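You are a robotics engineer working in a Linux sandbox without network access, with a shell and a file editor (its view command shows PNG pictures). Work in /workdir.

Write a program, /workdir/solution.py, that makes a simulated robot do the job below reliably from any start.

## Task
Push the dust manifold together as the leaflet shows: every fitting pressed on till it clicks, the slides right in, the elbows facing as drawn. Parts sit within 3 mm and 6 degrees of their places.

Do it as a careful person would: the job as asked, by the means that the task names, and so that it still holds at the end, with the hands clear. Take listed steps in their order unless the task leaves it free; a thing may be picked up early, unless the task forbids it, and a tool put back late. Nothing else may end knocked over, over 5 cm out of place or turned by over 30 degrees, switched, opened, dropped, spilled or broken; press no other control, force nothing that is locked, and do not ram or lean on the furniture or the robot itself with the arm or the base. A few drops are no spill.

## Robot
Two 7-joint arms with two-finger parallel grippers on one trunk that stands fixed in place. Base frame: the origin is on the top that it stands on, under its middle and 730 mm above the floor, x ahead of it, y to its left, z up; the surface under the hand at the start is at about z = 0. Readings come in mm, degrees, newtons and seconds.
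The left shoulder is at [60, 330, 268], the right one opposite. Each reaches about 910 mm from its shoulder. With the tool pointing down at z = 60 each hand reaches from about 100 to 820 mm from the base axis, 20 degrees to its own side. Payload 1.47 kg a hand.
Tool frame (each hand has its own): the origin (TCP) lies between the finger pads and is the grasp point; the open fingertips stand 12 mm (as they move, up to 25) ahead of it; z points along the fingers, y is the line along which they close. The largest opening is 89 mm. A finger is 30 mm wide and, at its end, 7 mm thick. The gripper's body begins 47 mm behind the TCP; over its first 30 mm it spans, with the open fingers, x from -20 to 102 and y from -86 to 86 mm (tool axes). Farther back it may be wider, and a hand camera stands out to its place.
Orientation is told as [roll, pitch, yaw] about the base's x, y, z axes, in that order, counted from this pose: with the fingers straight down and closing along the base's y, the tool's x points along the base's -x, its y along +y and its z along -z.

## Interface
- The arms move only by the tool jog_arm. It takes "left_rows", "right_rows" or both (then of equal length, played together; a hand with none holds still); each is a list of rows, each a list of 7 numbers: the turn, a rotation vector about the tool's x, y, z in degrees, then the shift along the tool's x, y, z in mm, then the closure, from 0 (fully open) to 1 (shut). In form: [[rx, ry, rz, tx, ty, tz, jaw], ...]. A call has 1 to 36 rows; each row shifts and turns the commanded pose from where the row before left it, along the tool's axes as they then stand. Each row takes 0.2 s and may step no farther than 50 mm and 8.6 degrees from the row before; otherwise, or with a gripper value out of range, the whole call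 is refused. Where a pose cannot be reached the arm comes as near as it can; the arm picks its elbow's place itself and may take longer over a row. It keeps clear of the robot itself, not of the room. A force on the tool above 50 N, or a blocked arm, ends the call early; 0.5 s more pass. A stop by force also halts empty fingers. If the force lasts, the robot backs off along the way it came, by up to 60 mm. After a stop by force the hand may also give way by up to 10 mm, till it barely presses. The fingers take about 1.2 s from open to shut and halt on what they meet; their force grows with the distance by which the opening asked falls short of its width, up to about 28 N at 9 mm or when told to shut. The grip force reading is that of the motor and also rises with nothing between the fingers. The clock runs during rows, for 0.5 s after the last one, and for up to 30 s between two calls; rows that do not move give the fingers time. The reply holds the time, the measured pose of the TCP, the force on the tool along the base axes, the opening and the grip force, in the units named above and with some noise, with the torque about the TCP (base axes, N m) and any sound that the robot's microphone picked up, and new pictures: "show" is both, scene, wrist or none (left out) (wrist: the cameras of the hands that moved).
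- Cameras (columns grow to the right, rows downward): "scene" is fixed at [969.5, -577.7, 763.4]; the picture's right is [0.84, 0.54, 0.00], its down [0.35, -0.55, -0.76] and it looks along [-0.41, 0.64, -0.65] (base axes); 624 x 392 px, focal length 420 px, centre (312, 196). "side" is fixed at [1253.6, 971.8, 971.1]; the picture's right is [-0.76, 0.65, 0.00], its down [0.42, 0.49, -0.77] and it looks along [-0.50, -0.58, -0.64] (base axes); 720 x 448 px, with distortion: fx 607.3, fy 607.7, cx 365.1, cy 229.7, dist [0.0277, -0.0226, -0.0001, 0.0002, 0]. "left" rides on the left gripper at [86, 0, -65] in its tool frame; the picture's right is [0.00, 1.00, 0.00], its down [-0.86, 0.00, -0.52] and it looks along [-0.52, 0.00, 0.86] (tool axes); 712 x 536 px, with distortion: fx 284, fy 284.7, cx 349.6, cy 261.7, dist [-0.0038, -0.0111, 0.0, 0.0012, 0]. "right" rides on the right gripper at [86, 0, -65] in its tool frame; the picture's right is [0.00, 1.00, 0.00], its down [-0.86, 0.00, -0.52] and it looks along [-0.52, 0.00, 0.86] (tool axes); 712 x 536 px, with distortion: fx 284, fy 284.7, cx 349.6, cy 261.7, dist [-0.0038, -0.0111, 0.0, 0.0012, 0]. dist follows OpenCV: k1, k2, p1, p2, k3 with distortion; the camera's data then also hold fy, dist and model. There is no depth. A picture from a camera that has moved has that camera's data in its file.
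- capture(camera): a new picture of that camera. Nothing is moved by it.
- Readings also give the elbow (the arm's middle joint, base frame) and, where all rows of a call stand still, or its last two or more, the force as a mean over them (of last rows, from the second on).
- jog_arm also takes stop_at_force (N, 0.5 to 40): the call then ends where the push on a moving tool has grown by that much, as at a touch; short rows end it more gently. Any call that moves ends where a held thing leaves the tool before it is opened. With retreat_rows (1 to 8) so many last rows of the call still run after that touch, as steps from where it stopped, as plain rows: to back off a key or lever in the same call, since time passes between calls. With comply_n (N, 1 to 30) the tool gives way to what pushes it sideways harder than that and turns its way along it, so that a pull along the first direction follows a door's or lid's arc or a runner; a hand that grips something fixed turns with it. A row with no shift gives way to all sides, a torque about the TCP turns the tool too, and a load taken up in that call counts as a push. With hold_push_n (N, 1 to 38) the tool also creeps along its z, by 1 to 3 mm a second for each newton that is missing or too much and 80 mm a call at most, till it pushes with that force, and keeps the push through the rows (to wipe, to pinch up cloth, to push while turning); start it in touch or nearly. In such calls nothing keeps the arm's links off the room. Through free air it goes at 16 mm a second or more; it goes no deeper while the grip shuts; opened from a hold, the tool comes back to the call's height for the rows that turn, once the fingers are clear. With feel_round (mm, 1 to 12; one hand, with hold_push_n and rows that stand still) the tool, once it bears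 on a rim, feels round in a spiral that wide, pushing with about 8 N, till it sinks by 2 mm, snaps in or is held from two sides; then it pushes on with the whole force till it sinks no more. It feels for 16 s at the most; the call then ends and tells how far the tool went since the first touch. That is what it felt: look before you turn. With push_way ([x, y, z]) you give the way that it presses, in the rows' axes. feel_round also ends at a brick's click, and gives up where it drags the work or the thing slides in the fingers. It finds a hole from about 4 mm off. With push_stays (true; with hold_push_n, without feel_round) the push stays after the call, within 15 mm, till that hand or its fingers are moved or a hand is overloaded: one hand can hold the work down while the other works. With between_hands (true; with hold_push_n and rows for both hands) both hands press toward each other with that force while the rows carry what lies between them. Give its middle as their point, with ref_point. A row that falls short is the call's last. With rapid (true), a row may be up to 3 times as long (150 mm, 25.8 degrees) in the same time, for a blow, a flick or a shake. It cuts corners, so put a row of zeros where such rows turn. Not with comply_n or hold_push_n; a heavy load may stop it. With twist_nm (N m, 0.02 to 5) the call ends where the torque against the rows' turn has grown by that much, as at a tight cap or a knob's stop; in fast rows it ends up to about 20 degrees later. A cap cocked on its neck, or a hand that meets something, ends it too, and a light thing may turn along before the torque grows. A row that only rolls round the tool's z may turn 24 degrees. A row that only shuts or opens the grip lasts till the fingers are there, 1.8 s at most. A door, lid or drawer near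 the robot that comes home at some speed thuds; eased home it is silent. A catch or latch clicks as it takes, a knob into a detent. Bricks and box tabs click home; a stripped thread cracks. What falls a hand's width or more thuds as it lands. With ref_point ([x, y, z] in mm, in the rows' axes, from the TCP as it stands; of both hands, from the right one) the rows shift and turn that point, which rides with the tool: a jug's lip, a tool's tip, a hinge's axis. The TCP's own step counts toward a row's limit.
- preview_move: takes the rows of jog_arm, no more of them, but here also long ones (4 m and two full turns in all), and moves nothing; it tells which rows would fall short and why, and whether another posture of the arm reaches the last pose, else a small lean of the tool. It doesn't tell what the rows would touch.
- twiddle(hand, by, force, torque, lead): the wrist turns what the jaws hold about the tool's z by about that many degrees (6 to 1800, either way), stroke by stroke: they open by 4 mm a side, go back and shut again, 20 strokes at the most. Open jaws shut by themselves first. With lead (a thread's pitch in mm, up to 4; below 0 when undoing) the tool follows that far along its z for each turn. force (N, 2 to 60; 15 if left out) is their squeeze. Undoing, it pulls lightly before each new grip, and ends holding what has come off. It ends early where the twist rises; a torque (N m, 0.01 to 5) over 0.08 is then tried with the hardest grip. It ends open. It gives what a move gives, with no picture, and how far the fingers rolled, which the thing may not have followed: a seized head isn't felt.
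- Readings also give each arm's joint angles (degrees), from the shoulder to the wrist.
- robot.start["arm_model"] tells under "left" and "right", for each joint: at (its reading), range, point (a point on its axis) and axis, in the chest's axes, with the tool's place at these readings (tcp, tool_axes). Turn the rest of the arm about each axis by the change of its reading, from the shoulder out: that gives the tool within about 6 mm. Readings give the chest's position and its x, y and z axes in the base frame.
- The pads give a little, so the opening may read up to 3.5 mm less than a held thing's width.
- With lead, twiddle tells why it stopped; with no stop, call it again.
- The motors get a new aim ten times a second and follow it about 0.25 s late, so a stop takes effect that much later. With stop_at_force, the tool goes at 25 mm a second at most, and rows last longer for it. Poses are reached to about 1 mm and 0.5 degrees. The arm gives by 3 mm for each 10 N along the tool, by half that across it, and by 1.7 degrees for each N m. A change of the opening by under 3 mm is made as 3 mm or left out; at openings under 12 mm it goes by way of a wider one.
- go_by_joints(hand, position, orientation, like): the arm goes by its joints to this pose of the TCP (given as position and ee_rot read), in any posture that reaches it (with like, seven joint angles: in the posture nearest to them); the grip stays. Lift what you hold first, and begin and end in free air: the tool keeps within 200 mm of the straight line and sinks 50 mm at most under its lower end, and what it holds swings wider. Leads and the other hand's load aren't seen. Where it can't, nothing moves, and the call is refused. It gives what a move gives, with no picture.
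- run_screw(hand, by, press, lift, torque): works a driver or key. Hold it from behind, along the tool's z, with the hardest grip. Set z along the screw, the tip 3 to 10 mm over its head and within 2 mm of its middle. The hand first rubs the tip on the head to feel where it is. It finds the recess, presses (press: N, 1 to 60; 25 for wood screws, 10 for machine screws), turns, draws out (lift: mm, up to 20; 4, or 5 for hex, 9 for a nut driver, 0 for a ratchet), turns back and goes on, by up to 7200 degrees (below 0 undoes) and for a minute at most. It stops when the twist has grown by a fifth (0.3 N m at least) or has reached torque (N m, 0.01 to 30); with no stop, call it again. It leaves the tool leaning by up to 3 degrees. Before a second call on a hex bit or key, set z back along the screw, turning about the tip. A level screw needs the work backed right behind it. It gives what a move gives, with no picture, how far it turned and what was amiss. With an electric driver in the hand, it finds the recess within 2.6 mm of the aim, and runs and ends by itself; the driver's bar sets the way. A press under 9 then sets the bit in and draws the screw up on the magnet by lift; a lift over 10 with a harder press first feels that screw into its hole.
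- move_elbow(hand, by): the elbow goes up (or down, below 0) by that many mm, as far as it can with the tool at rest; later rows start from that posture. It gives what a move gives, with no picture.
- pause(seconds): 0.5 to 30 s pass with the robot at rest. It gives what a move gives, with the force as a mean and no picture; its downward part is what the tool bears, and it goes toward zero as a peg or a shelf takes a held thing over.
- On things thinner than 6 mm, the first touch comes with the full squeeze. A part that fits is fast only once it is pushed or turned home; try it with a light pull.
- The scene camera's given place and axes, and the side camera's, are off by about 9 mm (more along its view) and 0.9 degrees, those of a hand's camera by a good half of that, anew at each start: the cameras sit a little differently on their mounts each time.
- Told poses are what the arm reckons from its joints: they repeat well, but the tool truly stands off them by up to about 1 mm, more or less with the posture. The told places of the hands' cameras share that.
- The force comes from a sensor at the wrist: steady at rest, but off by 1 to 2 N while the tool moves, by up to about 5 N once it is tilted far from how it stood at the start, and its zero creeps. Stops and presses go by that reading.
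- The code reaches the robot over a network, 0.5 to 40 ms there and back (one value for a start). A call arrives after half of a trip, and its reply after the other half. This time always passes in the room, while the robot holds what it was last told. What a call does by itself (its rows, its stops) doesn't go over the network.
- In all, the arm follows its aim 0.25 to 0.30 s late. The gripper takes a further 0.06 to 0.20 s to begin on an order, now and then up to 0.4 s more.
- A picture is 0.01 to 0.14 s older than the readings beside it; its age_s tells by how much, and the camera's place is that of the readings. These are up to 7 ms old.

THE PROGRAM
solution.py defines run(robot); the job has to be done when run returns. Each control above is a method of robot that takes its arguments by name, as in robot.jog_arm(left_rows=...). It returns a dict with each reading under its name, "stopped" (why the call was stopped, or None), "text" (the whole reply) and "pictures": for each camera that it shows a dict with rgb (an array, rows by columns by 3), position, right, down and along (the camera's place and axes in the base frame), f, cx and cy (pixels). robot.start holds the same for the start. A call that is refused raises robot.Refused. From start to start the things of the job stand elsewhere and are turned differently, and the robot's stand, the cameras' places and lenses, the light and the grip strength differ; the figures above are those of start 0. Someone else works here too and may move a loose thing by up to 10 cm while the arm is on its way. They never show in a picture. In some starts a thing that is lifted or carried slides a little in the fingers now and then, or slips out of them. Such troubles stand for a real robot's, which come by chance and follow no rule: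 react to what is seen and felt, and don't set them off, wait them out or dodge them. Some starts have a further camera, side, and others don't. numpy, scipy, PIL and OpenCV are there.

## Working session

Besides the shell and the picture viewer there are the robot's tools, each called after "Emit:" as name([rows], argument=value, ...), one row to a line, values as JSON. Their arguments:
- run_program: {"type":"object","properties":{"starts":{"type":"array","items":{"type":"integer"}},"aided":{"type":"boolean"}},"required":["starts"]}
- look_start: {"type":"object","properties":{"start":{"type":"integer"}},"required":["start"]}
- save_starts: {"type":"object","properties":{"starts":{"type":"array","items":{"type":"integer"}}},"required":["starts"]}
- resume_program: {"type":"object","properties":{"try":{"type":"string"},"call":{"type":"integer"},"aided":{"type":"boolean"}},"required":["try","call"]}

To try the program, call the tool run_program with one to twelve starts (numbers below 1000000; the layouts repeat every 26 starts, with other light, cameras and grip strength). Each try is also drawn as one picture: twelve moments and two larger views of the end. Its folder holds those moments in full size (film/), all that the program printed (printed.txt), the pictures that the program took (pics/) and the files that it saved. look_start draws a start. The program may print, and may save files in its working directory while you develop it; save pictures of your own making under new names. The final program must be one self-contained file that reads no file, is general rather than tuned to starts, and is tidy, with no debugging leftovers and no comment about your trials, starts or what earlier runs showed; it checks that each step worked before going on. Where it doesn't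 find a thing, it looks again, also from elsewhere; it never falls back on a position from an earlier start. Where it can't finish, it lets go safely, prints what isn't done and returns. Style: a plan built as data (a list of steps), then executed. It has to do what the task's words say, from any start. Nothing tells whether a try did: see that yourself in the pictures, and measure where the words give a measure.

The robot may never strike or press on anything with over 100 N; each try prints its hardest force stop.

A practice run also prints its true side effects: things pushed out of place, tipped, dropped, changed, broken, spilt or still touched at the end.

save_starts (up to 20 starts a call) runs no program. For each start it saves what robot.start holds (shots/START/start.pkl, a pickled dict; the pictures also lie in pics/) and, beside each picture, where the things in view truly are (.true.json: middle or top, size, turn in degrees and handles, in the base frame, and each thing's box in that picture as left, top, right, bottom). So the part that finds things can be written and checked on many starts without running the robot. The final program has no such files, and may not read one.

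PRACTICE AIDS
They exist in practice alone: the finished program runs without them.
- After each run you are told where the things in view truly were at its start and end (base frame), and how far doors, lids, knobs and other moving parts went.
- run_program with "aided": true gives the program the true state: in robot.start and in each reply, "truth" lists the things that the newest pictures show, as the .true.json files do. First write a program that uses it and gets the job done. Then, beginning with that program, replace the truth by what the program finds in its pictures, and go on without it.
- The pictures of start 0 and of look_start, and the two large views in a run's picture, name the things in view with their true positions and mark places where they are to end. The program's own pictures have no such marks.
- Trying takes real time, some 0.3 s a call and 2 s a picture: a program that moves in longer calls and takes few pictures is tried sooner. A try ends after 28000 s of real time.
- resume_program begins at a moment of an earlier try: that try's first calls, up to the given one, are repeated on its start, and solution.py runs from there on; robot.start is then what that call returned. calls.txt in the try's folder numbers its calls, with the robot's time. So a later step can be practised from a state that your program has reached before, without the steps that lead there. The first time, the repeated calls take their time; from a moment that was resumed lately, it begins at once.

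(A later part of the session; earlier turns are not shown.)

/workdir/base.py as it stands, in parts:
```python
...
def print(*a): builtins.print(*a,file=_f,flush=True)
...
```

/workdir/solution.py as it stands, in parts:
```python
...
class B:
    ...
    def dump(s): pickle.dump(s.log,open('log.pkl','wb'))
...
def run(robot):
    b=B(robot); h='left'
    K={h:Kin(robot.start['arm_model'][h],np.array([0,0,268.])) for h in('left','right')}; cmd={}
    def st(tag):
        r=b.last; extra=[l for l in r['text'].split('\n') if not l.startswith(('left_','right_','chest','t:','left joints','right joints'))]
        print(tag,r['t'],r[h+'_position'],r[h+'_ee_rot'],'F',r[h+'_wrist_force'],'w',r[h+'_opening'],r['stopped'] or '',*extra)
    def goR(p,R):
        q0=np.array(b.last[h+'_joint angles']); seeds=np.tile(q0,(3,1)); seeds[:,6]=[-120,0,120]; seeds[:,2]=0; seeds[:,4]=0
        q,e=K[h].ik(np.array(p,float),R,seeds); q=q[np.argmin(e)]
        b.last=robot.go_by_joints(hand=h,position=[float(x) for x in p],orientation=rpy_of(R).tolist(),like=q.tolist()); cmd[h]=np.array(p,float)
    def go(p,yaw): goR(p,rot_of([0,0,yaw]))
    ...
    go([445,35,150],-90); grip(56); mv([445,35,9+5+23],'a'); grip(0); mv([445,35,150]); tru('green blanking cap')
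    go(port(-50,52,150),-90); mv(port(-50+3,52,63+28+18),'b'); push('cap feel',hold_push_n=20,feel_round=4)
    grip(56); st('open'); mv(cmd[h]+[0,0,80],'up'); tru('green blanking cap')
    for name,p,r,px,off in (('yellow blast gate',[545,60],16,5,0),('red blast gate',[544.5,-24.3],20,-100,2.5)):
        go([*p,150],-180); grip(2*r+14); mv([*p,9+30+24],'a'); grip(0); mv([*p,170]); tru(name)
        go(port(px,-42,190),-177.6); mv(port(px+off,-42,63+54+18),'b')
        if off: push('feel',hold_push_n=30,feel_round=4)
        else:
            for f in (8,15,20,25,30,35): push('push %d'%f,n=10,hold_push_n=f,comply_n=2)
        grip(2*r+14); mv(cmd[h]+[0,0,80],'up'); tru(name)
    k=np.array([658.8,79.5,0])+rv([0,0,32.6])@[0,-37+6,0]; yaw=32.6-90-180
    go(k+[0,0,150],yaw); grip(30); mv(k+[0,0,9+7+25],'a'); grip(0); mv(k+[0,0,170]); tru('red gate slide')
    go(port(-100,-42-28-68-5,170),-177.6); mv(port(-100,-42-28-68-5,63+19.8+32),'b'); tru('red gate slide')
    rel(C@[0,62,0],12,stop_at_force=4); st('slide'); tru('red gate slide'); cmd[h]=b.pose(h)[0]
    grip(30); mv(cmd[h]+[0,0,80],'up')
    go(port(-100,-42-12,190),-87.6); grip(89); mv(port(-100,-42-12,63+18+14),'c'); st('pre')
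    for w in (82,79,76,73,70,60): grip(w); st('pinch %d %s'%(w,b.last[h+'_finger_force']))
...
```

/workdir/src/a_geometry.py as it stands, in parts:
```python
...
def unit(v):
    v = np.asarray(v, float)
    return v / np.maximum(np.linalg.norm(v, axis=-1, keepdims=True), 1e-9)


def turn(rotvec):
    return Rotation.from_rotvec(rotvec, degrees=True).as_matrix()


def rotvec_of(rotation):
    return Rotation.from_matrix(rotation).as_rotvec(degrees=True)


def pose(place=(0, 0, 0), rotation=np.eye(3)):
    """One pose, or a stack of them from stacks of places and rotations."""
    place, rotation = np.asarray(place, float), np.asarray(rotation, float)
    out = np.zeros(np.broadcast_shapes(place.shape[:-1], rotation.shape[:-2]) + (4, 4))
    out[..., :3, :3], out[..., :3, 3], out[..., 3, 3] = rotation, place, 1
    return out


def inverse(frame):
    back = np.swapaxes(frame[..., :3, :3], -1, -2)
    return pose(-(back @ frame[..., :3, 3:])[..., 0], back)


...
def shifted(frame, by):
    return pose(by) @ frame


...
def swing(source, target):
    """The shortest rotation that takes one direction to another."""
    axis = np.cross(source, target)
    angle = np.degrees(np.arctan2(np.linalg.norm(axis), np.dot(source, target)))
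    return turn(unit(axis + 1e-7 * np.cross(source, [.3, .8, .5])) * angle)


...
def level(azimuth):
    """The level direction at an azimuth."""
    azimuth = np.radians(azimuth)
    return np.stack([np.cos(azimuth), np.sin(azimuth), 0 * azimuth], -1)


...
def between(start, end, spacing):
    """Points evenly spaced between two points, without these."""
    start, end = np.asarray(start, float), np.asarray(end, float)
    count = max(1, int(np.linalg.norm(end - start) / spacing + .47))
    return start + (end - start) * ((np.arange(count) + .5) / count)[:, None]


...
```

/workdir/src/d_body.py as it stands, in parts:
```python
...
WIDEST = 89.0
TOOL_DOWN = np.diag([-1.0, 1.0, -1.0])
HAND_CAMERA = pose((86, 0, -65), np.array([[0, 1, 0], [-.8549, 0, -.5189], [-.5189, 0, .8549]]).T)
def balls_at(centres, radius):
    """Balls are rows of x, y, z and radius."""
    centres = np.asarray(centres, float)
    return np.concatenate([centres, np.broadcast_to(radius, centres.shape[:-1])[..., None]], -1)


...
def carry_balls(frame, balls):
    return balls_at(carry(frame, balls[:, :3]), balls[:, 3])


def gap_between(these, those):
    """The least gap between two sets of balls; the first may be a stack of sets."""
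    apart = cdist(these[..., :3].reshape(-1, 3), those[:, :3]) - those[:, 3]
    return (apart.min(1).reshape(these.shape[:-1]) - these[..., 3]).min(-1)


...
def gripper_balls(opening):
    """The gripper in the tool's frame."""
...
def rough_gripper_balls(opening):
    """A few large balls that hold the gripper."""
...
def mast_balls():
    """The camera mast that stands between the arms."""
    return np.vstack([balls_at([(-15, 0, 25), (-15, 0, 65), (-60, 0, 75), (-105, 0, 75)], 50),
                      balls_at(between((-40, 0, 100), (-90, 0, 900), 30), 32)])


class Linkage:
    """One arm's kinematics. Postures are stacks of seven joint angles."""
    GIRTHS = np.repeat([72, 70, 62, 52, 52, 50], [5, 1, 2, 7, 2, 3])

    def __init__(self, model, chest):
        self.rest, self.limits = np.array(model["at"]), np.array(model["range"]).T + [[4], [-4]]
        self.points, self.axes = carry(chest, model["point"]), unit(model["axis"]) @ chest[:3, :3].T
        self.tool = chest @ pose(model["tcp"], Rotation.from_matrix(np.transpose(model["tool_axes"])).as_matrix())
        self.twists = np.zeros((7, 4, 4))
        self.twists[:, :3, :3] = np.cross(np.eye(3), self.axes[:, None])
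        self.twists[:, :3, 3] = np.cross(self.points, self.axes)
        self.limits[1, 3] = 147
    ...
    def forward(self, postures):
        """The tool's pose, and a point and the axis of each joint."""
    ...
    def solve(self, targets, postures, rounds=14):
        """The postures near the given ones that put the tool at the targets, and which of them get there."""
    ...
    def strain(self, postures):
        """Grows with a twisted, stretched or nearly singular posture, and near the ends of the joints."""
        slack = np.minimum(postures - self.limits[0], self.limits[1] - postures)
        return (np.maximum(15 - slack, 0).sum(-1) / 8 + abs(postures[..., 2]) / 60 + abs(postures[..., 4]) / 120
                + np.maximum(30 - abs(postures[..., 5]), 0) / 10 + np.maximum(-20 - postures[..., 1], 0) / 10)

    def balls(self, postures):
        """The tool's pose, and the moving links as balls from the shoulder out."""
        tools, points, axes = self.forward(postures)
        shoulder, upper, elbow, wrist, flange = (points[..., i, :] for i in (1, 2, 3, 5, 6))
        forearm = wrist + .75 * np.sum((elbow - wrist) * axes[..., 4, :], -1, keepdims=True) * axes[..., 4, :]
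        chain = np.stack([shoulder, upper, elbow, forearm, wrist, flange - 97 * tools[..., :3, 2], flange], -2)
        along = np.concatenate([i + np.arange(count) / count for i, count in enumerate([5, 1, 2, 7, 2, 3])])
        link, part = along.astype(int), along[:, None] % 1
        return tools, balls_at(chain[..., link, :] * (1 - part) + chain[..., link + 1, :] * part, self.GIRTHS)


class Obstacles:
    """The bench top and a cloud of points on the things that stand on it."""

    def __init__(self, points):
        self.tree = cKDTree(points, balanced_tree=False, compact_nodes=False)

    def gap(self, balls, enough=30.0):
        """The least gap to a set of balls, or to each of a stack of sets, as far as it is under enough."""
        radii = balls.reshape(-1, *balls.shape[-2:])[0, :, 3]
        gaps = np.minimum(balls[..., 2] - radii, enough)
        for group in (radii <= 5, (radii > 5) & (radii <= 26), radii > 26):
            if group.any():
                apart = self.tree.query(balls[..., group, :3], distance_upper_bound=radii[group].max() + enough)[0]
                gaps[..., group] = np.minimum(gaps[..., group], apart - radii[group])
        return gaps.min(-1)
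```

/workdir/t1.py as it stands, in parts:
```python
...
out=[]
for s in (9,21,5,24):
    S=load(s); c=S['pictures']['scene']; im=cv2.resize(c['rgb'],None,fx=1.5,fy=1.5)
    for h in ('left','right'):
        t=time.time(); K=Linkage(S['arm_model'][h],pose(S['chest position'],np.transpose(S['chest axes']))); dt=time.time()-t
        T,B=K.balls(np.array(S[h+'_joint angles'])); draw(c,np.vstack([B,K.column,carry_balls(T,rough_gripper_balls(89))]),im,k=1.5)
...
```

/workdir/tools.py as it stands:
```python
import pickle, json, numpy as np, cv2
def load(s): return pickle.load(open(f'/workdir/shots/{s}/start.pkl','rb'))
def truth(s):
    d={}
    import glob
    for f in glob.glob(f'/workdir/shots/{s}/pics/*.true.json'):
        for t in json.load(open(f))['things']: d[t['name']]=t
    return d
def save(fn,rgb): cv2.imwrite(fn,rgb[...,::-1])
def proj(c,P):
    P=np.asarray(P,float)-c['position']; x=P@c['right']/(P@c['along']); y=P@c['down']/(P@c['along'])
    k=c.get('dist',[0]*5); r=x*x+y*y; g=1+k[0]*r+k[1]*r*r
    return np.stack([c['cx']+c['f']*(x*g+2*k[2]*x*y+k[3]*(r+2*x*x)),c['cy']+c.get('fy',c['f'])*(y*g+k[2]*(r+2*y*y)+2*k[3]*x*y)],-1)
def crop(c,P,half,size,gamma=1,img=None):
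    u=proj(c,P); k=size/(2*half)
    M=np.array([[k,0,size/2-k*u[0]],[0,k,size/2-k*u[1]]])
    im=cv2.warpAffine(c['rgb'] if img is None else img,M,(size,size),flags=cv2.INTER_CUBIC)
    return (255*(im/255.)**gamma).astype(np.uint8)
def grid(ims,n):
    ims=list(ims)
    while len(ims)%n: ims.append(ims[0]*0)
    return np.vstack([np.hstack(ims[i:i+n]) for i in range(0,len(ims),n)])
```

View /workdir/v/a.png

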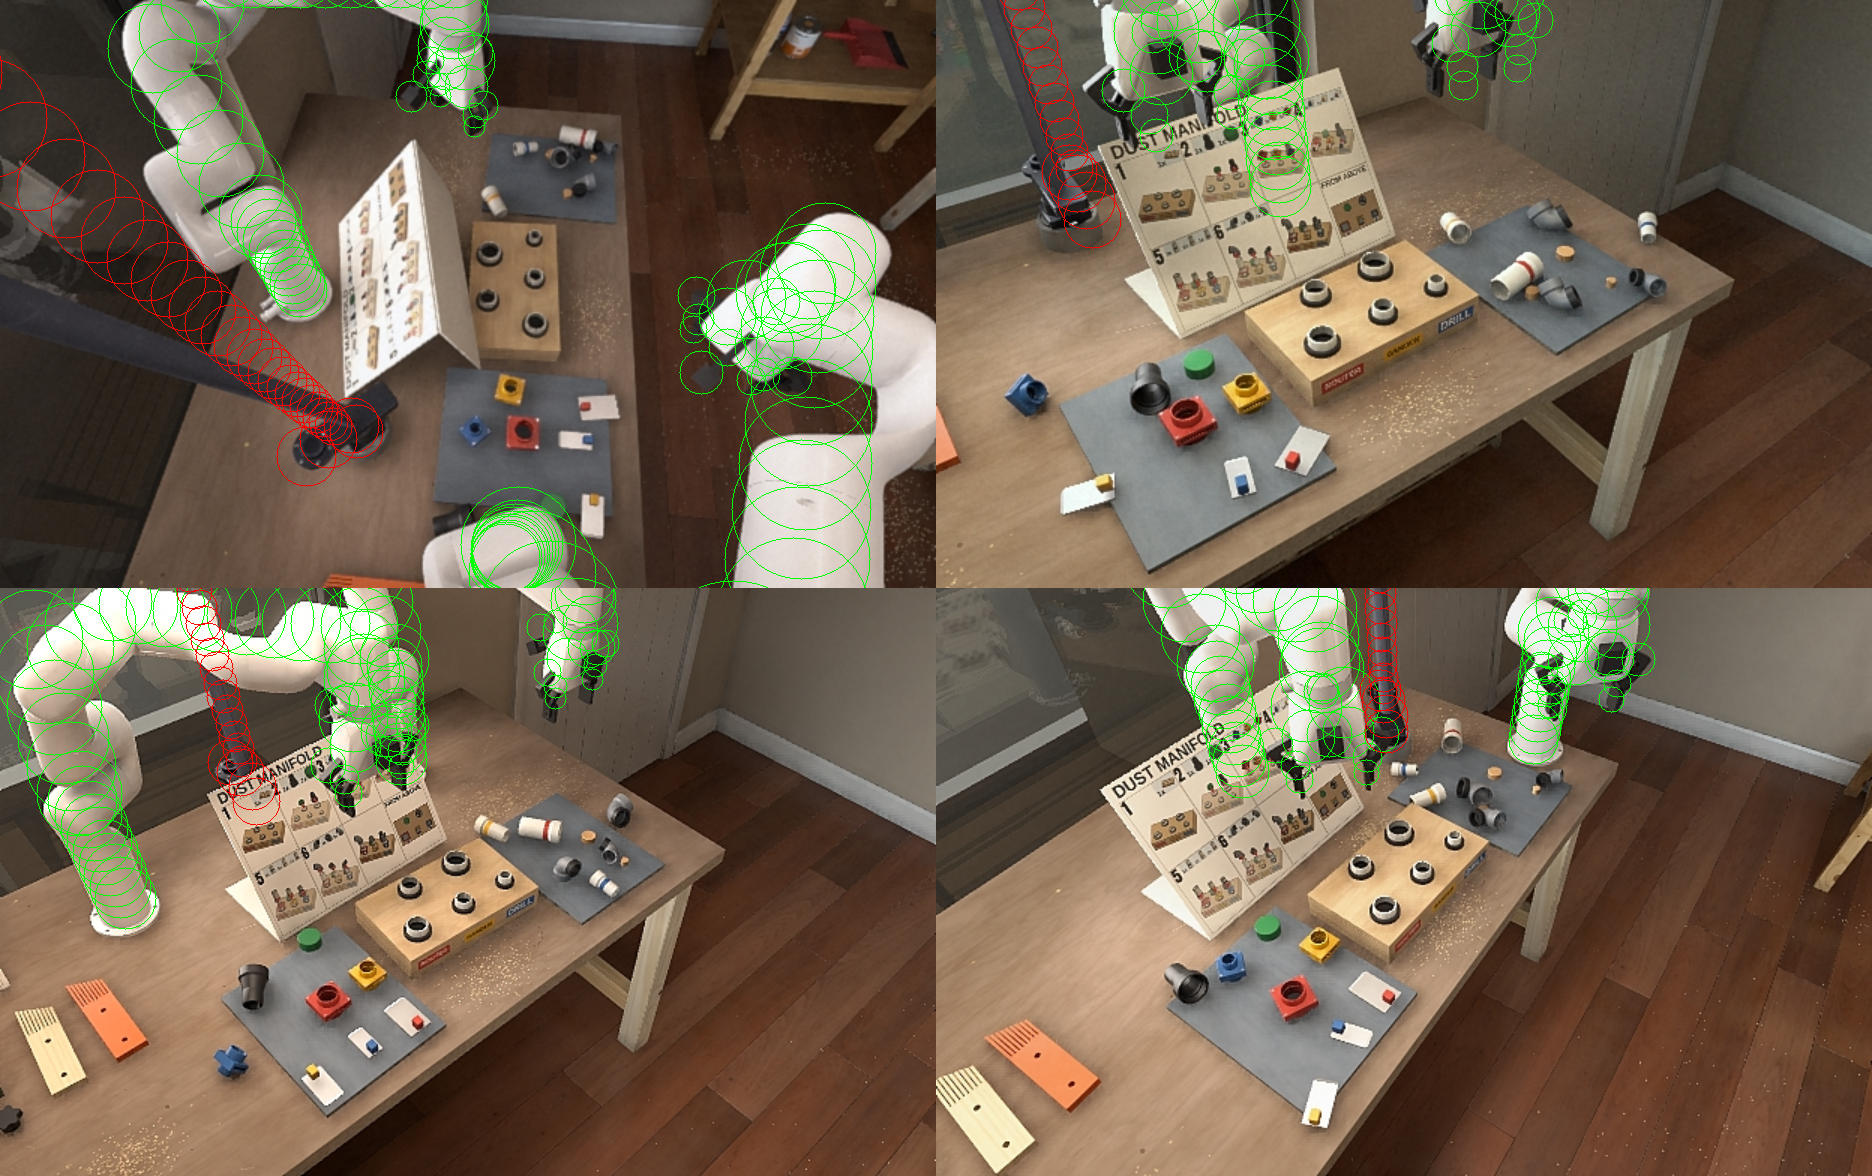

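```bash
cd /workdir; python - <<'EOF'
from tools import *
def hit(s,u,v):
    c=load(s)['pictures']['scene']; d=c['along']+(u/1.5-c['cx'])/c['f']*c['right']+(v/1.5-c['cy'])/c['f']*c['down']
    return (c['position']-d*c['position'][1]/d[1]).round()
print(load(9)['pictures']['scene']['position'])
print([hit(21,u-936,v) for u,v in ((1012,0),(1052,150),(1072,235),(1025,165),(1075,170))])
print([hit(9,u,v) for u,v in ((0,285),(150,340),(300,398),(358,435),(312,450),(385,400))])
print([hit(5,u,v-588) for u,v in ((210,680),(232,760))])
EOF
python - <<'EOF'
import re
s=open('/workdir/src/d_body.py').read()
s=s.replace('''    GIRTHS = np.repeat([72, 70, 62, 52, 52, 50], [5, 1, 2, 7, 2, 3])
''','''    COUNTS, GIRTHS = [5, 1, 2, 7, 2, 3], [62, 66, 60, 52, 50, 50]
''')
a=s.index('        along = np.concatenate([i + np.arange(count)'); b=s.index('\n\nclass Obstacles')
s=s[:a]+'''        links = [balls_at(chain[..., i, :] * (1 - part) + chain[..., i + 1, :] * part, self.GIRTHS[i])
                 for i, count in enumerate(self.COUNTS) for part in np.arange(count) / count]
        housings = [balls_at(joint + aside * axes[..., i, :] + part * (toward - joint), 54)
                    for i, joint, aside, toward in ((1, shoulder, 85, upper), (3, elbow, -55, forearm), (5, wrist, -50, forearm))
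                    for part in (0, .2, .4)]
        return tools, np.stack(housings[:3] + links + housings[3:], -2)
'''+s[b:]
open('/workdir/src/d_body.py','w').write(s)
EOF
sed -i 's/(9,21,5,24)/(9,17,5,25)/' t1.py; python t1.py
```

```text
[ -25.5 -337.6 1000. ]
[array([-143.,    0.,  370.]), array([-210.,    0.,   72.]), array([-296.,    0., -171.]), array([-677.,    0., -181.]), array([-39.,   0., 112.])]
[array([-152.,    0.,  693.]), array([-119.,    0.,  561.]), array([-52.,   0., 278.]), array([-16.,   0.,  -2.]), array([-91.,   0.,  80.]), array([57.,  0., 64.])]
[array([-96.,   0., 278.]), array([-89.,   0.,  89.])]
0.11010289192199707 235
0.11069107055664062 0.7205555555555555 0.8566666666666667
0.7001666666666667 0.87
```

View /workdir/v/a.png

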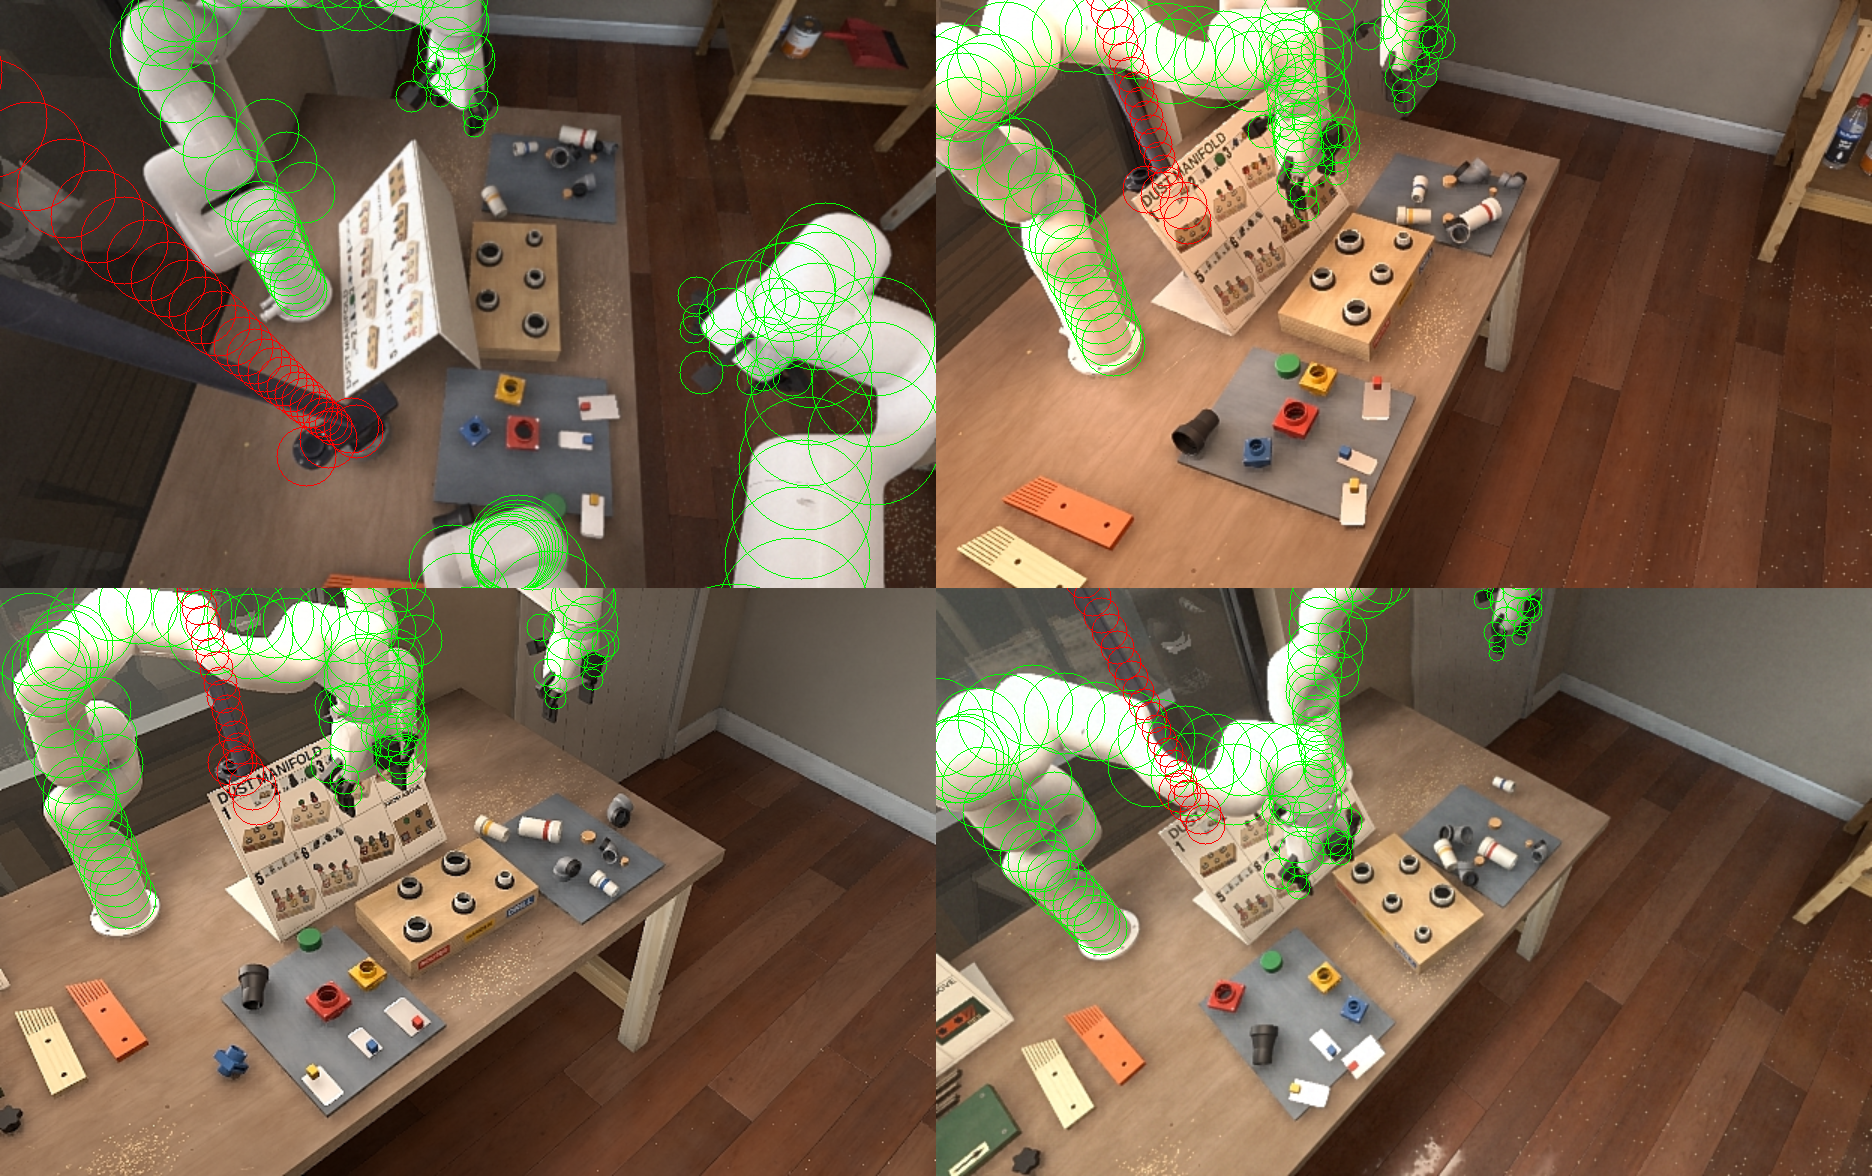

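```bash
cd /workdir; python - <<'EOF'
s=open('/workdir/src/d_body.py').read()
a=s.index('        housings = [balls_at(joint + aside'); b=s.index('\n\nclass Obstacles')
s=s[:a]+'''        inward = -85 * np.sign(self.shoulder[1]) * axes[..., 1, :]
        housings = [shoulder + inward + part * (upper - shoulder) for part in (0, .2, .4)]
        housings += [joint + aside * axes[..., i, :] for i, joint in ((3, elbow), (5, wrist), (5, .7 * wrist + .3 * forearm))
                     for aside in (-45, 45)]
        return tools, np.stack([balls_at(centre, 52) for centre in housings] + links, -2)
'''+s[b:]
s=s.replace('between((-40, 0, 100), (-90, 0, 900), 30), 32)','between((-20, 0, 100), (-190, 0, 900), 30), 36)')
s=s.replace('[(-15, 0, 25), (-15, 0, 65), (-60, 0, 75), (-105, 0, 75)], 50)','[(-10, 0, 20), (0, 0, 65), (-50, 0, 75), (-95, 0, 75)], 54)')
s=s.replace('and the moving links as balls from the shoulder out','and the moving links as balls')
open('/workdir/src/d_body.py','w').write(s)
EOF
cat > src/e_arm.py <<'EOF'


# ---------------------------------------------------------------- moving the arms

class Halt(Exception):
    """What was under way cannot go on as planned."""


class Rig:
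    """The robot, its latest readings and what it has to keep clear of."""

    def __init__(self, robot):
        self.robot, self.reading, self.clicks = robot, robot.start, 0
        self.obstacles = None
        self.arms = [Arm(self, "left"), Arm(self, "right")]

    def call(self, control, **arguments):
        try:
            self.reading = getattr(self.robot, control)(**arguments)
        except self.robot.Refused as refusal:
            raise Halt(f"{control} was refused: {refusal}") from None
        self.clicks += any(sound in str(self.reading.get("heard")) for sound in ("snap", "click"))
        return self.reading["stopped"]


class Arm:
    MARGIN = 22.0

    def __init__(self, rig, side):
        self.rig, self.side = rig, side
        chest = pose(rig.reading["chest position"], np.transpose(rig.reading["chest axes"]))
        self.linkage = Linkage(rig.reading["arm_model"][side], chest)
        self.aim, self.jaw = self.tool, 0.0
        self.load = np.zeros((0, 4))
        self.mount = np.eye(4)
        outward = np.sign(self.linkage.shoulder[1])
        spot = self.linkage.shoulder * [1, 1, 0] + 330 * level(50 * outward) + 400 * Z
        self.rest = pose(spot, turn((180 + 50 * outward) * Z) @ TOOL_DOWN)

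    def read(self, name):
        return np.array(self.rig.reading[f"{self.side}_{name}"], float)

    @property
    def tool(self):
        return pose(self.read("position"), Rotation.from_euler("xyz", self.read("ee_rot"), True).as_matrix() @ TOOL_DOWN)

    @property
    def posture(self):
        return self.read("joint angles")

    @property
    def opening(self):
        return float(np.clip(self.read("opening"), 0, WIDEST))

    @property
    def other(self):
        return next(arm for arm in self.rig.arms if arm is not self)

    def hand_balls(self):
        return np.vstack([rough_gripper_balls(self.opening), self.load])

    def balls(self, posture=None):
        tool, links = self.linkage.balls(self.posture if posture is None else posture)
        return np.vstack([self.linkage.column, links, carry_balls(tool, self.hand_balls())])

    def clearance(self, postures, hand=None, others=None):
        """The least gap in each posture between the arm, with these balls in its hand, and everything else."""
        tools, links = self.linkage.balls(postures)
        hand = carry_balls(tools, np.zeros((0, 4)) if hand is None else hand)
        moving = np.concatenate([links, hand], 1)
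        fixed = np.vstack([mast_balls(), self.other.linkage.column if others is None else others])
        gaps = [self.rig.obstacles.gap(moving), gap_between(moving, fixed)]
        gaps.append(gap_between(np.concatenate([links[:, -5:], hand], 1), self.linkage.column))
        if hand.size:
            apart = np.linalg.norm(hand[:, :, None, :3] - links[:, None, 9:17, :3], axis=-1)
            gaps.append((apart - hand[:, :, None, 3] - links[:, None, 9:17, 3]).min((1, 2)))
        return np.min(gaps, 0)

    def postures_for(self, targets, hand=None, others=None, least=4.0, tries=6):
        """For each target the least strained clear posture and its cost, which is infinite if there is none."""
        guesses = self.linkage.guesses(targets, tries)
        guesses[:, 0, :6] = self.posture[:6]
        postures, reached = self.linkage.solve(np.repeat(targets, tries, 0), guesses.reshape(-1, 7))
        costs = np.full(len(postures), np.inf)
        if reached.any():
            gaps = self.clearance(postures[reached], hand, others)
            costs[reached] = np.where(gaps < least, np.inf, self.linkage.strain(postures[reached]) - gaps / 30 + 1)
        costs = (costs + self.travel(postures, self.posture) / 250).reshape(-1, tries)
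        best = np.arange(len(targets)), costs.argmin(1)
        return postures.reshape(-1, tries, 7)[best], costs[best]

    @staticmethod
    def travel(a, b):
        return np.linalg.norm((a - b) * [1, 1, .8, .8, .5, .5, .3], axis=-1)

    def way_to(self, goal):
        """A short chain of postures from here to the goal whose straight joins are all clear."""
        start, hand, others = self.posture, self.hand_balls(), self.other.balls()
        ends = np.stack([start, goal])
        end_gaps = self.clearance(ends, hand, others)

        def clear(postures):
            wanted = (end_gaps - 2 + .8 * self.travel(postures[:, None], ends)).min(1)
            return self.clearance(postures, hand, others) > np.minimum(wanted, self.MARGIN)

        def joined(a, b):
            steps = a + (b - a) * np.linspace(0, 1, 3 + int(self.travel(a, b) / 1.5))[1:-1, None]
            return clear(steps[::5]).all() and clear(steps).all()

        if joined(start, goal):
            return [goal]
        chance = np.random.default_rng(0)
        for count, scatter in ((150, 12), (400, 30)):
            nodes = start + (goal - start) * np.clip(chance.uniform(-.3, 1.3, (count, 1)), 0, 1)
            nodes += (chance.normal(0, scatter, (count, 7)) - [0, scatter, 0, 0, 0, 0, 0]) * chance.uniform(.3, 1.3, (count, 1))
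            nodes = np.clip(nodes, *self.linkage.limits)
            nodes = np.vstack([ends, nodes[clear(nodes) & (nodes[:, 1] > -60)]])
            lengths, checked = self.travel(nodes[:, None], nodes) + 12, set()
            for _ in range(count):
                before = dijkstra(lengths, indices=1, return_predecessors=True)[1]
                chain = [0]
                while before[chain[-1]] >= 0:
                    chain.append(before[chain[-1]])
                for a, b in zip(chain, chain[1:]):
                    if (a, b) not in checked and not joined(nodes[a], nodes[b]):
                        lengths[a, b] = lengths[b, a] = 0
                        break
                    checked.add((a, b))
                else:
                    if len(chain) > 1:
                        return list(nodes[chain[1:]])
        raise Halt(f"the {self.side} arm finds no clear way")

    def hops(self, start, end):
        """A straight join cut into pieces over which the tool stays near its chord."""
        places = self.linkage.forward(np.linspace(start, end, 13))[0][:, :3, 3]
        bulge = np.linalg.norm(places - np.linspace(places[0], places[-1], 13), axis=1).max()
        if bulge < 130 and places[:, 2].min() > places[[0, -1], 2].min() - 30:
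            return [end]
        return self.hops(start, (start + end) / 2) + self.hops((start + end) / 2, end)

    def go(self, target, posture=None):
        """Goes through free air to a pose of the tool."""
        if posture is None:
            (posture,), (cost,) = self.postures_for(target[None], self.hand_balls(), self.other.balls(), tries=16)
            if cost == np.inf:
                raise Halt(f"the {self.side} arm has no posture for its goal")
        if abs(posture - self.posture).max() < .3:
            return
        way = [self.posture] + self.way_to(posture)
        hops = [hop for start, end in zip(way, way[1:]) for hop in self.hops(start, end)]
        for hop in hops:
            tool = target if hop is hops[-1] else self.linkage.forward(hop)[0]
            angles = Rotation.from_matrix(tool[:3, :3] @ TOOL_DOWN).as_euler("xyz", True)
            stopped = self.rig.call("go_by_joints", hand=self.side, position=tool[:3, 3].tolist(),
                                    orientation=angles.tolist(), like=hop.tolist())
            self.aim = self.tool if stopped else tool
            if np.linalg.norm(self.tool[:3, 3] - tool[:3, 3]) > 8:
                raise Halt(f"the {self.side} arm fell short: {stopped}")

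    def park(self):
        if np.linalg.norm(self.tool[:3, 3] - self.rest[:3, 3]) > 10:
            self.go(self.rest)

    def jog(self, rows, **options):
        return self.rig.call("jog_arm", **{f"{self.side}_rows": [[*map(float, row), self.jaw] for row in rows]}, **options)

    def move(self, target, step=14.0, **options):
        """Goes straight to a pose of the tool; tells why it stopped early, if it did."""
        change = inverse(self.aim) @ target
        rotvec, shift = rotvec_of(change[:3, :3]), change[:3, 3]
        count = int(np.clip(np.ceil(max(np.linalg.norm(shift) / step, np.linalg.norm(rotvec) / 5)), 1, 36))
        rows = [[*rotvec / count, *turn(-rotvec * i / count) @ shift / count] for i in range(count)]
        stopped = self.jog(rows, **options)
        self.aim = self.tool if stopped or "comply_n" in options else target
        return stopped

    def open_to(self, opening):
        jaw = 1 - float(np.clip(opening, 0, WIDEST)) / WIDEST
        if jaw != self.jaw:
            self.jaw = jaw
            self.jog([np.zeros(6)])

    def press(self, way, force, **options):
        """Pushes along a direction with the tool otherwise at rest."""
        stopped = self.jog(np.zeros((5, 6)), hold_push_n=force, push_way=(self.tool[:3, :3].T @ way).tolist(), **options)
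        self.aim = self.tool
        return stopped

    def look(self):
        return View(self.rig.robot.capture(camera=self.side)["pictures"][self.side], self)

    def look_at(self, target, directions, distance):
        """Takes a picture of a point along one of the directions, the first if it can; None if it can take none."""
        gaze = HAND_CAMERA[:3, :3] @ unit([0, -.3, 1])
        rolls = np.arange(0, 360, 30)[:, None]
        rotations = np.vstack([turn(rolls * unit(d)) @ swing(gaze, unit(d)) for d in directions])
        tools = pose(target - rotations @ (distance * gaze + HAND_CAMERA[:3, 3]), rotations)
        postures, costs = self.postures_for(tools, self.hand_balls(), self.other.balls(), least=self.MARGIN, tries=4)
        costs += np.arange(len(tools)) // len(rolls) * .4 + self.travel(postures, self.posture) / 120
        for i in np.argsort(costs)[:3]:
            if costs[i] < np.inf:
                try:
                    self.go(tools[i], postures[i])
                except Halt:
                    continue
                return self.look()
        return None
EOF
cat > dev_head.py <<'EOF'
import builtins, pickle, time
_f = open("log.txt", "w")
def print(*a): builtins.print(*a, file=_f, flush=True)
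np.set_printoptions(precision=1, suppress=True, linewidth=200)
_call = Rig.call
def _logged(self, control, **k):
    t0 = self.reading['t']
    try:
        r = _call(self, control, **k)
    except Halt as e:
        print('   REFUSED', control, e); raise
    R = self.reading; side = k.get('hand') or ('left' if 'left_rows' in k else 'right')
    extra = [l for l in R['text'].split('\n') if not l.startswith(('left_', 'right_', 'chest', 't:', 'left joints', 'right joints'))]
    rows = k.get(side + '_rows')
    print('     %6.1f' % R['t'], control[:3], side[0], R[side + '_position'], 'F', R[side + '_wrist_force'], 'w', R[side + '_opening'], {a: b for a, b in k.items() if a in ('stop_at_force', 'hold_push_n', 'feel_round', 'comply_n')} or '',
          ('dq %.0f' % abs(np.array(k['like']) - R[side + '_joint angles']).max() + ' q ' + str(np.round(R[side + '_joint angles']).astype(int))) if 'like' in k else '', r or '', *extra)
    return r
Rig.call = _logged
EOF
cat > e5.py <<'EOF'
LOG=[]
class View:
    def __init__(s,pic,arm):
        LOG.append(dict(pic=pic,side=arm.side,tag=TAG[0],reading={k:v for k,v in arm.rig.reading.items() if k not in('pictures','arm_model','truth')}))
TAG=['high']
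def run(robot):
    t0=time.time(); rig=Rig(robot); L,R=rig.arms
    g=np.array(list(product(np.arange(-200,1100,20.),np.arange(-1100,1100,20.),[270.])))
    g=g[np.hypot(g[:,0]-60,abs(g[:,1])-330)>170]; rig.obstacles=Obstacles(g)
    for a in rig.arms:
        up=335-a.tool[2,3]
        if up>0: a.move(shifted(a.aim,up*Z),30)
    R.park()
    for arm,spots in ((L,[(330,640,0),(590,560,180),(600,300,90),(560,60,180),(270,200,-30)]),(R,[(270,-170,30),(560,-30,-90),(600,-270,180),(480,-540,90),(260,-400,0)])):
        for x,y,yaw in spots:
            Rm=turn(yaw*Z)@TOOL_DOWN
            arm.go(pose([x,y,330],Rm)); arm.look()
        arm.park()
    print('real',time.time()-t0)
    # how near may the hands come
    L.open_to(35); R.open_to(35)
    TL=pose([450,60,400],turn([-60,0,0])@TOOL_DOWN); TR=pose([450,-60,400],turn([60,0,0])@turn(90*Z)@TOOL_DOWN)
    L.go(TL); R.go(TR)
    for i in range(12):
        st=R.move(shifted(R.aim,8*Y),stop_at_force=5)
        print('gap',gap_between(carry_balls(L.tool,gripper_balls(L.opening)),carry_balls(R.tool,gripper_balls(R.opening))))
        if st: break
    pickle.dump((robot.start,LOG),open('log.pkl','wb'))
EOF
cat src/a_geometry.py src/b_shapes.py src/d_body.py src/e_arm.py dev_head.py e5.py > solution.py
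```

```text
(no output)
```

Emit:
run_program(starts=[24,9], aided=true)

```text
start 24: the program ran to its end; ended at 72 s after 44 calls; force stops 0; side effects: none; picture: runs/010_start24/film.png
truly, at the start (base frame, mm): dust manifold chamber middle [416.0, -46.0, 39.0], turned 132.0 degrees; red gate slide middle [635.0, -130.0, 20.0], turned 134.0 degrees; yellow gate slide middle [798.0, -231.0, 20.0], turned 70.0 degrees; blue gate slide middle [703.0, -175.0, 20.0], turned -30.0 degrees; red blast gate middle [634.0, -254.0, 31.0], turned -159.0 degrees; large riser pipe middle [8.0, 146.0, 30.0], turned -120.0 degrees; large pipe elbow middle [209.0, 146.0, 29.0], turned 87.0 degrees; yellow blast gate middle [542.0, -206.0, 31.0], turned 134.0 degrees; medium riser pipe middle [208.0, 45.0, 26.0], turned -150.0 degrees; medium pipe elbow middle [288.0, 151.0, 26.0], turned 165.0 degrees; blue blast gate middle [557.0, -351.0, 31.0], turned -172.0 degrees; small riser pipe middle [100.0, 19.0, 19.0], turned -59.0 degrees; small pipe elbow middle [189.0, 316.0, 23.0], turned -38.0 degrees; green blanking cap middle [481.0, -291.0, 19.0], turned 169.0 degrees; vacuum hose adaptor middle [568.0, -426.0, 28.0], turned 176.0 degrees; manifold leaflet middle [263.0, -303.0, 133.0], turned 133.0 degrees
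truly, at the end (base frame, mm): dust manifold chamber middle [416.0, -46.0, 39.0], turned 132.0 degrees; red gate slide middle [635.0, -130.0, 20.0], turned 134.0 degrees; yellow gate slide middle [798.0, -231.0, 20.0], turned 70.0 degrees; blue gate slide middle [703.0, -175.0, 20.0], turned -30.0 degrees; red blast gate middle [634.0, -254.0, 31.0], turned -159.0 degrees; large riser pipe middle [8.0, 146.0, 30.0], turned -120.0 degrees; large pipe elbow middle [209.0, 146.0, 29.0], turned 87.0 degrees; yellow blast gate middle [542.0, -206.0, 31.0], turned 134.0 degrees; medium riser pipe middle [208.0, 45.0, 26.0], turned -150.0 degrees; medium pipe elbow middle [288.0, 151.0, 26.0], turned 165.0 degrees; blue blast gate middle [557.0, -351.0, 31.0], turned -172.0 degrees; small riser pipe middle [100.0, 19.0, 19.0], turned -59.0 degrees; small pipe elbow middle [189.0, 316.0, 23.0], turned -38.0 degrees; green blanking cap middle [481.0, -291.0, 19.0], turned 169.0 degrees; vacuum hose adaptor middle [568.0, -426.0, 28.0], turned 176.0 degrees

start 9: the program ran to its end; ended at 73 s after 49 calls; force stops 0; side effects: none; picture: runs/010_start9/film.png
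truly, at the start (base frame, mm): dust manifold chamber middle [409.0, 51.0, 39.0], turned 48.0 degrees; red gate slide middle [370.0, -241.0, 20.0], turned -126.0 degrees; yellow gate slide middle [223.0, -367.0, 20.0], turned 133.0 degrees; blue gate slide middle [291.0, -256.0, 20.0], turned 46.0 degrees; red blast gate middle [221.0, -189.0, 31.0], turned 46.0 degrees; large riser pipe middle [823.0, 277.0, 30.0], turned 34.0 degrees; large pipe elbow middle [753.0, 249.0, 29.0], turned 152.0 degrees; yellow blast gate middle [257.0, -113.0, 31.0], turned -144.0 degrees; medium riser pipe middle [530.0, 249.0, 26.0], turned -33.0 degrees; medium pipe elbow middle [724.0, 159.0, 26.0], turned 96.0 degrees; blue blast gate middle [156.0, -131.0, 31.0], turned -180.0 degrees; small riser pipe middle [702.0, 334.0, 24.0], turned -103.0 degrees; small pipe elbow middle [857.0, 214.0, 23.0], turned 178.0 degrees; green blanking cap middle [179.0, -314.0, 19.0], turned 39.0 degrees; vacuum hose adaptor middle [32.0, -227.0, 23.0], turned -118.0 degrees; manifold leaflet middle [206.0, 208.0, 99.0], turned 59.0 degrees
truly, at the end (base frame, mm): dust manifold chamber middle [409.0, 51.0, 39.0], turned 48.0 degrees; red gate slide middle [370.0, -241.0, 20.0], turned -126.0 degrees; yellow gate slide middle [223.0, -367.0, 20.0], turned 133.0 degrees; blue gate slide middle [291.0, -256.0, 20.0], turned 46.0 degrees; red blast gate middle [221.0, -189.0, 31.0], turned 46.0 degrees; large riser pipe middle [823.0, 277.0, 30.0], turned 34.0 degrees; large pipe elbow middle [753.0, 249.0, 29.0], turned 152.0 degrees; yellow blast gate middle [257.0, -113.0, 31.0], turned -144.0 degrees; medium riser pipe middle [530.0, 249.0, 26.0], turned -33.0 degrees; medium pipe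 elbow middle [724.0, 159.0, 26.0], turned 96.0 degrees; blue blast gate middle [156.0, -131.0, 31.0], turned -180.0 degrees; small riser pipe middle [702.0, 334.0, 24.0], turned -103.0 degrees; small pipe elbow middle [857.0, 214.0, 23.0], turned 178.0 degrees; green blanking cap middle [179.0, -314.0, 19.0], turned 39.0 degrees; vacuum hose adaptor middle [32.0, -227.0, 23.0], turned -118.0 degrees; manifold leaflet middle [206.0, 208.0, 99.0], turned 59.0 degrees
```

```bash
cd /workdir; ls runs; cat runs/*_start24/log.txt | cut -c1-250
```

```text
003_start15
004_start15
005_start15
006_start21
007_start21
008_start21
010_start24
010_start9
        1.1 jog l [392.6, 244.9, 334.5] F [0.3, -0.1, -0.1] w 88.8   
        2.1 jog r [438.1, -148.0, 334.8] F [0.0, 0.7, -0.2] w 88.8   
        5.9 go_ r [272.0, -583.7, 400.3] F [0.0, 0.0, -0.3] w 88.8  dq 0 q [-23 -29 -19 114  -9  94  10] 
       12.0 go_ l [330.0, 640.0, 330.3] F [0.3, 0.0, 0.1] w 88.8  dq 1 q [-33 -14 -14 114  -4  79 134] 
       15.9 go_ l [590.1, 560.0, 330.3] F [0.5, 0.0, 0.2] w 88.8  dq 3 q [-23  21  -1  72   0  86 -24] 
       17.9 go_ l [600.2, 299.7, 330.1] F [0.1, -0.4, 0.1] w 88.8  dq 2 q [  1  13   2  84  -1  83 -86] 
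       20.9 go_ l [559.7, 59.4, 330.0] F [0.1, 0.3, -0.1] w 88.8  dq 2 q [26 19  3 76 -1 85 29] 
       25.3 go_ l [270.0, 199.7, 329.4] F [0.4, 0.2, -0.3] w 88.8  dq 0 q [  71  -52  -23  137  -18   93 -155] 
       29.3 go_ l [272.0, 582.7, 399.9] F [0.0, 0.1, -0.4] w 88.8  dq 1 q [-23 -29 -19 114  -9  94  10] 
       33.3 go_ r [269.7, -170.1, 329.7] F [-0.4, -0.2, -0.5] w 88.8  dq 1 q [  68  -46  -19  135  -14   89 -156] 
       35.9 go_ r [560.6, -30.4, 330.2] F [0.0, 0.1, -0.2] w 88.8  dq 1 q [ 30  23   2  70   0  87 -59] 
       38.0 go_ r [600.1, -270.6, 330.2] F [-0.2, 0.0, -0.3] w 88.8  dq 1 q [ 15  14 -10  84   3  83   4] 
       40.7 go_ r [481.0, -539.0, 329.4] F [-0.2, 0.0, -0.4] w 88.8  dq 9 q [-15  -2 -11 102   0  79  64] 
       43.3 go_ r [261.0, -399.0, 329.8] F [0.3, 0.0, -0.5] w 88.8  dq 1 q [-36 -54   9 141   8  93 150] 
       47.1 go_ r [273.2, -582.4, 399.5] F [0.3, 0.1, -0.4] w 88.8  dq 2 q [-57 -27   5 114   2  93  -2] 
real 33.94846272468567
       48.6 jog l [272.2, 582.6, 400.0] F [0.0, 0.2, -0.5] w 34.8   
       51.0 jog r [272.0, -583.0, 399.7] F [0.1, 0.3, -0.3] w 35.2   
       52.6 go_ l [460.4, 671.9, 501.5] F [1.2, 0.7, -2.4] w 34.8  dq 1 q [-16 -18 -14 109 -36  51   4] 
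       55.0 go_ l [654.1, 498.0, 590.3] F [1.9, 0.7, -3.2] w 34.8  dq 4 q [-11  -8  -7 105 -60   8  -4] 
       56.7 go_ l [652.9, 193.2, 524.4] F [1.0, 0.2, -1.1] w 34.8  dq 7 q [ -6   2   0 100 -90 -34  -8] 
       59.1 go_ l [450.0, 60.2, 400.4] F [0.7, 0.5, 1.4] w 34.8  dq 2 q [   8   13   -2   95 -117  -76  -13] 
       61.5 go_ r [450.2, -59.8, 400.1] F [-0.2, 0.1, -0.9] w 35.2  dq 1 q [ 16 -16  -4 123  62  71  80] 
       62.3 jog r [449.7, -51.7, 399.8] F [-0.3, 0.2, -0.9] w 35.2 {'stop_at_force': 5}  
gap 51.4541880759551
       63.2 jog r [450.1, -44.0, 400.0] F [0.0, 0.1, -0.6] w 35.2 {'stop_at_force': 5}  
gap 43.88275082167479
       64.1 jog r [449.5, -36.1, 400.2] F [-0.2, 0.1, -0.5] w 35.2 {'stop_at_force': 5}  
gap 36.12960863643282
       65.0 jog r [449.9, -28.0, 399.8] F [0.2, 0.2, -0.8] w 35.2 {'stop_at_force': 5}  
gap 28.618809064232188
       65.8 jog r [450.0, -19.8, 399.9] F [0.1, 0.0, -0.7] w 35.2 {'stop_at_force': 5}  
gap 20.854441369706848
       66.7 jog r [450.1, -11.7, 399.7] F [-0.1, 0.0, -0.3] w 35.2 {'stop_at_force': 5}  
gap 13.85727835357011
       67.6 jog r [450.3, -4.2, 399.8] F [-0.3, 0.4, -0.9] w 35.2 {'stop_at_force': 5}  
gap 7.781312715829009
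       68.5 jog r [449.9, 3.7, 400.1] F [-0.3, 0.4, -0.4] w 35.2 {'stop_at_force': 5}  
gap 3.8522196831866697
       69.3 jog r [449.9, 11.8, 399.9] F [-0.1, 0.6, -0.7] w 35.2 {'stop_at_force': 5}  
gap 1.7763174861653486
       70.2 jog r [449.6, 19.4, 399.8] F [-0.1, 0.0, -0.9] w 35.2 {'stop_at_force': 5}  
gap 1.0742445434998231
       71.1 jog r [449.6, 27.5, 400.2] F [-0.7, 0.2, -0.9] w 35.2 {'stop_at_force': 5}  
gap 0.9977828187376341
       72.0 jog r [450.0, 35.5, 400.0] F [-0.2, 0.6, -0.7] w 35.2 {'stop_at_force': 5}  
gap 1.2845427091226602
```

```bash
cd /workdir; python -c "
from tools import *
S,L=pickle.load(open('runs/010_start24/log.pkl','rb'))
save('v/a.png',grid([cv2.resize(l['pic']['rgb'],None,fx=.66,fy=.66,interpolation=cv2.INTER_AREA) for l in L],4))
"
```

```text
(no output)
```

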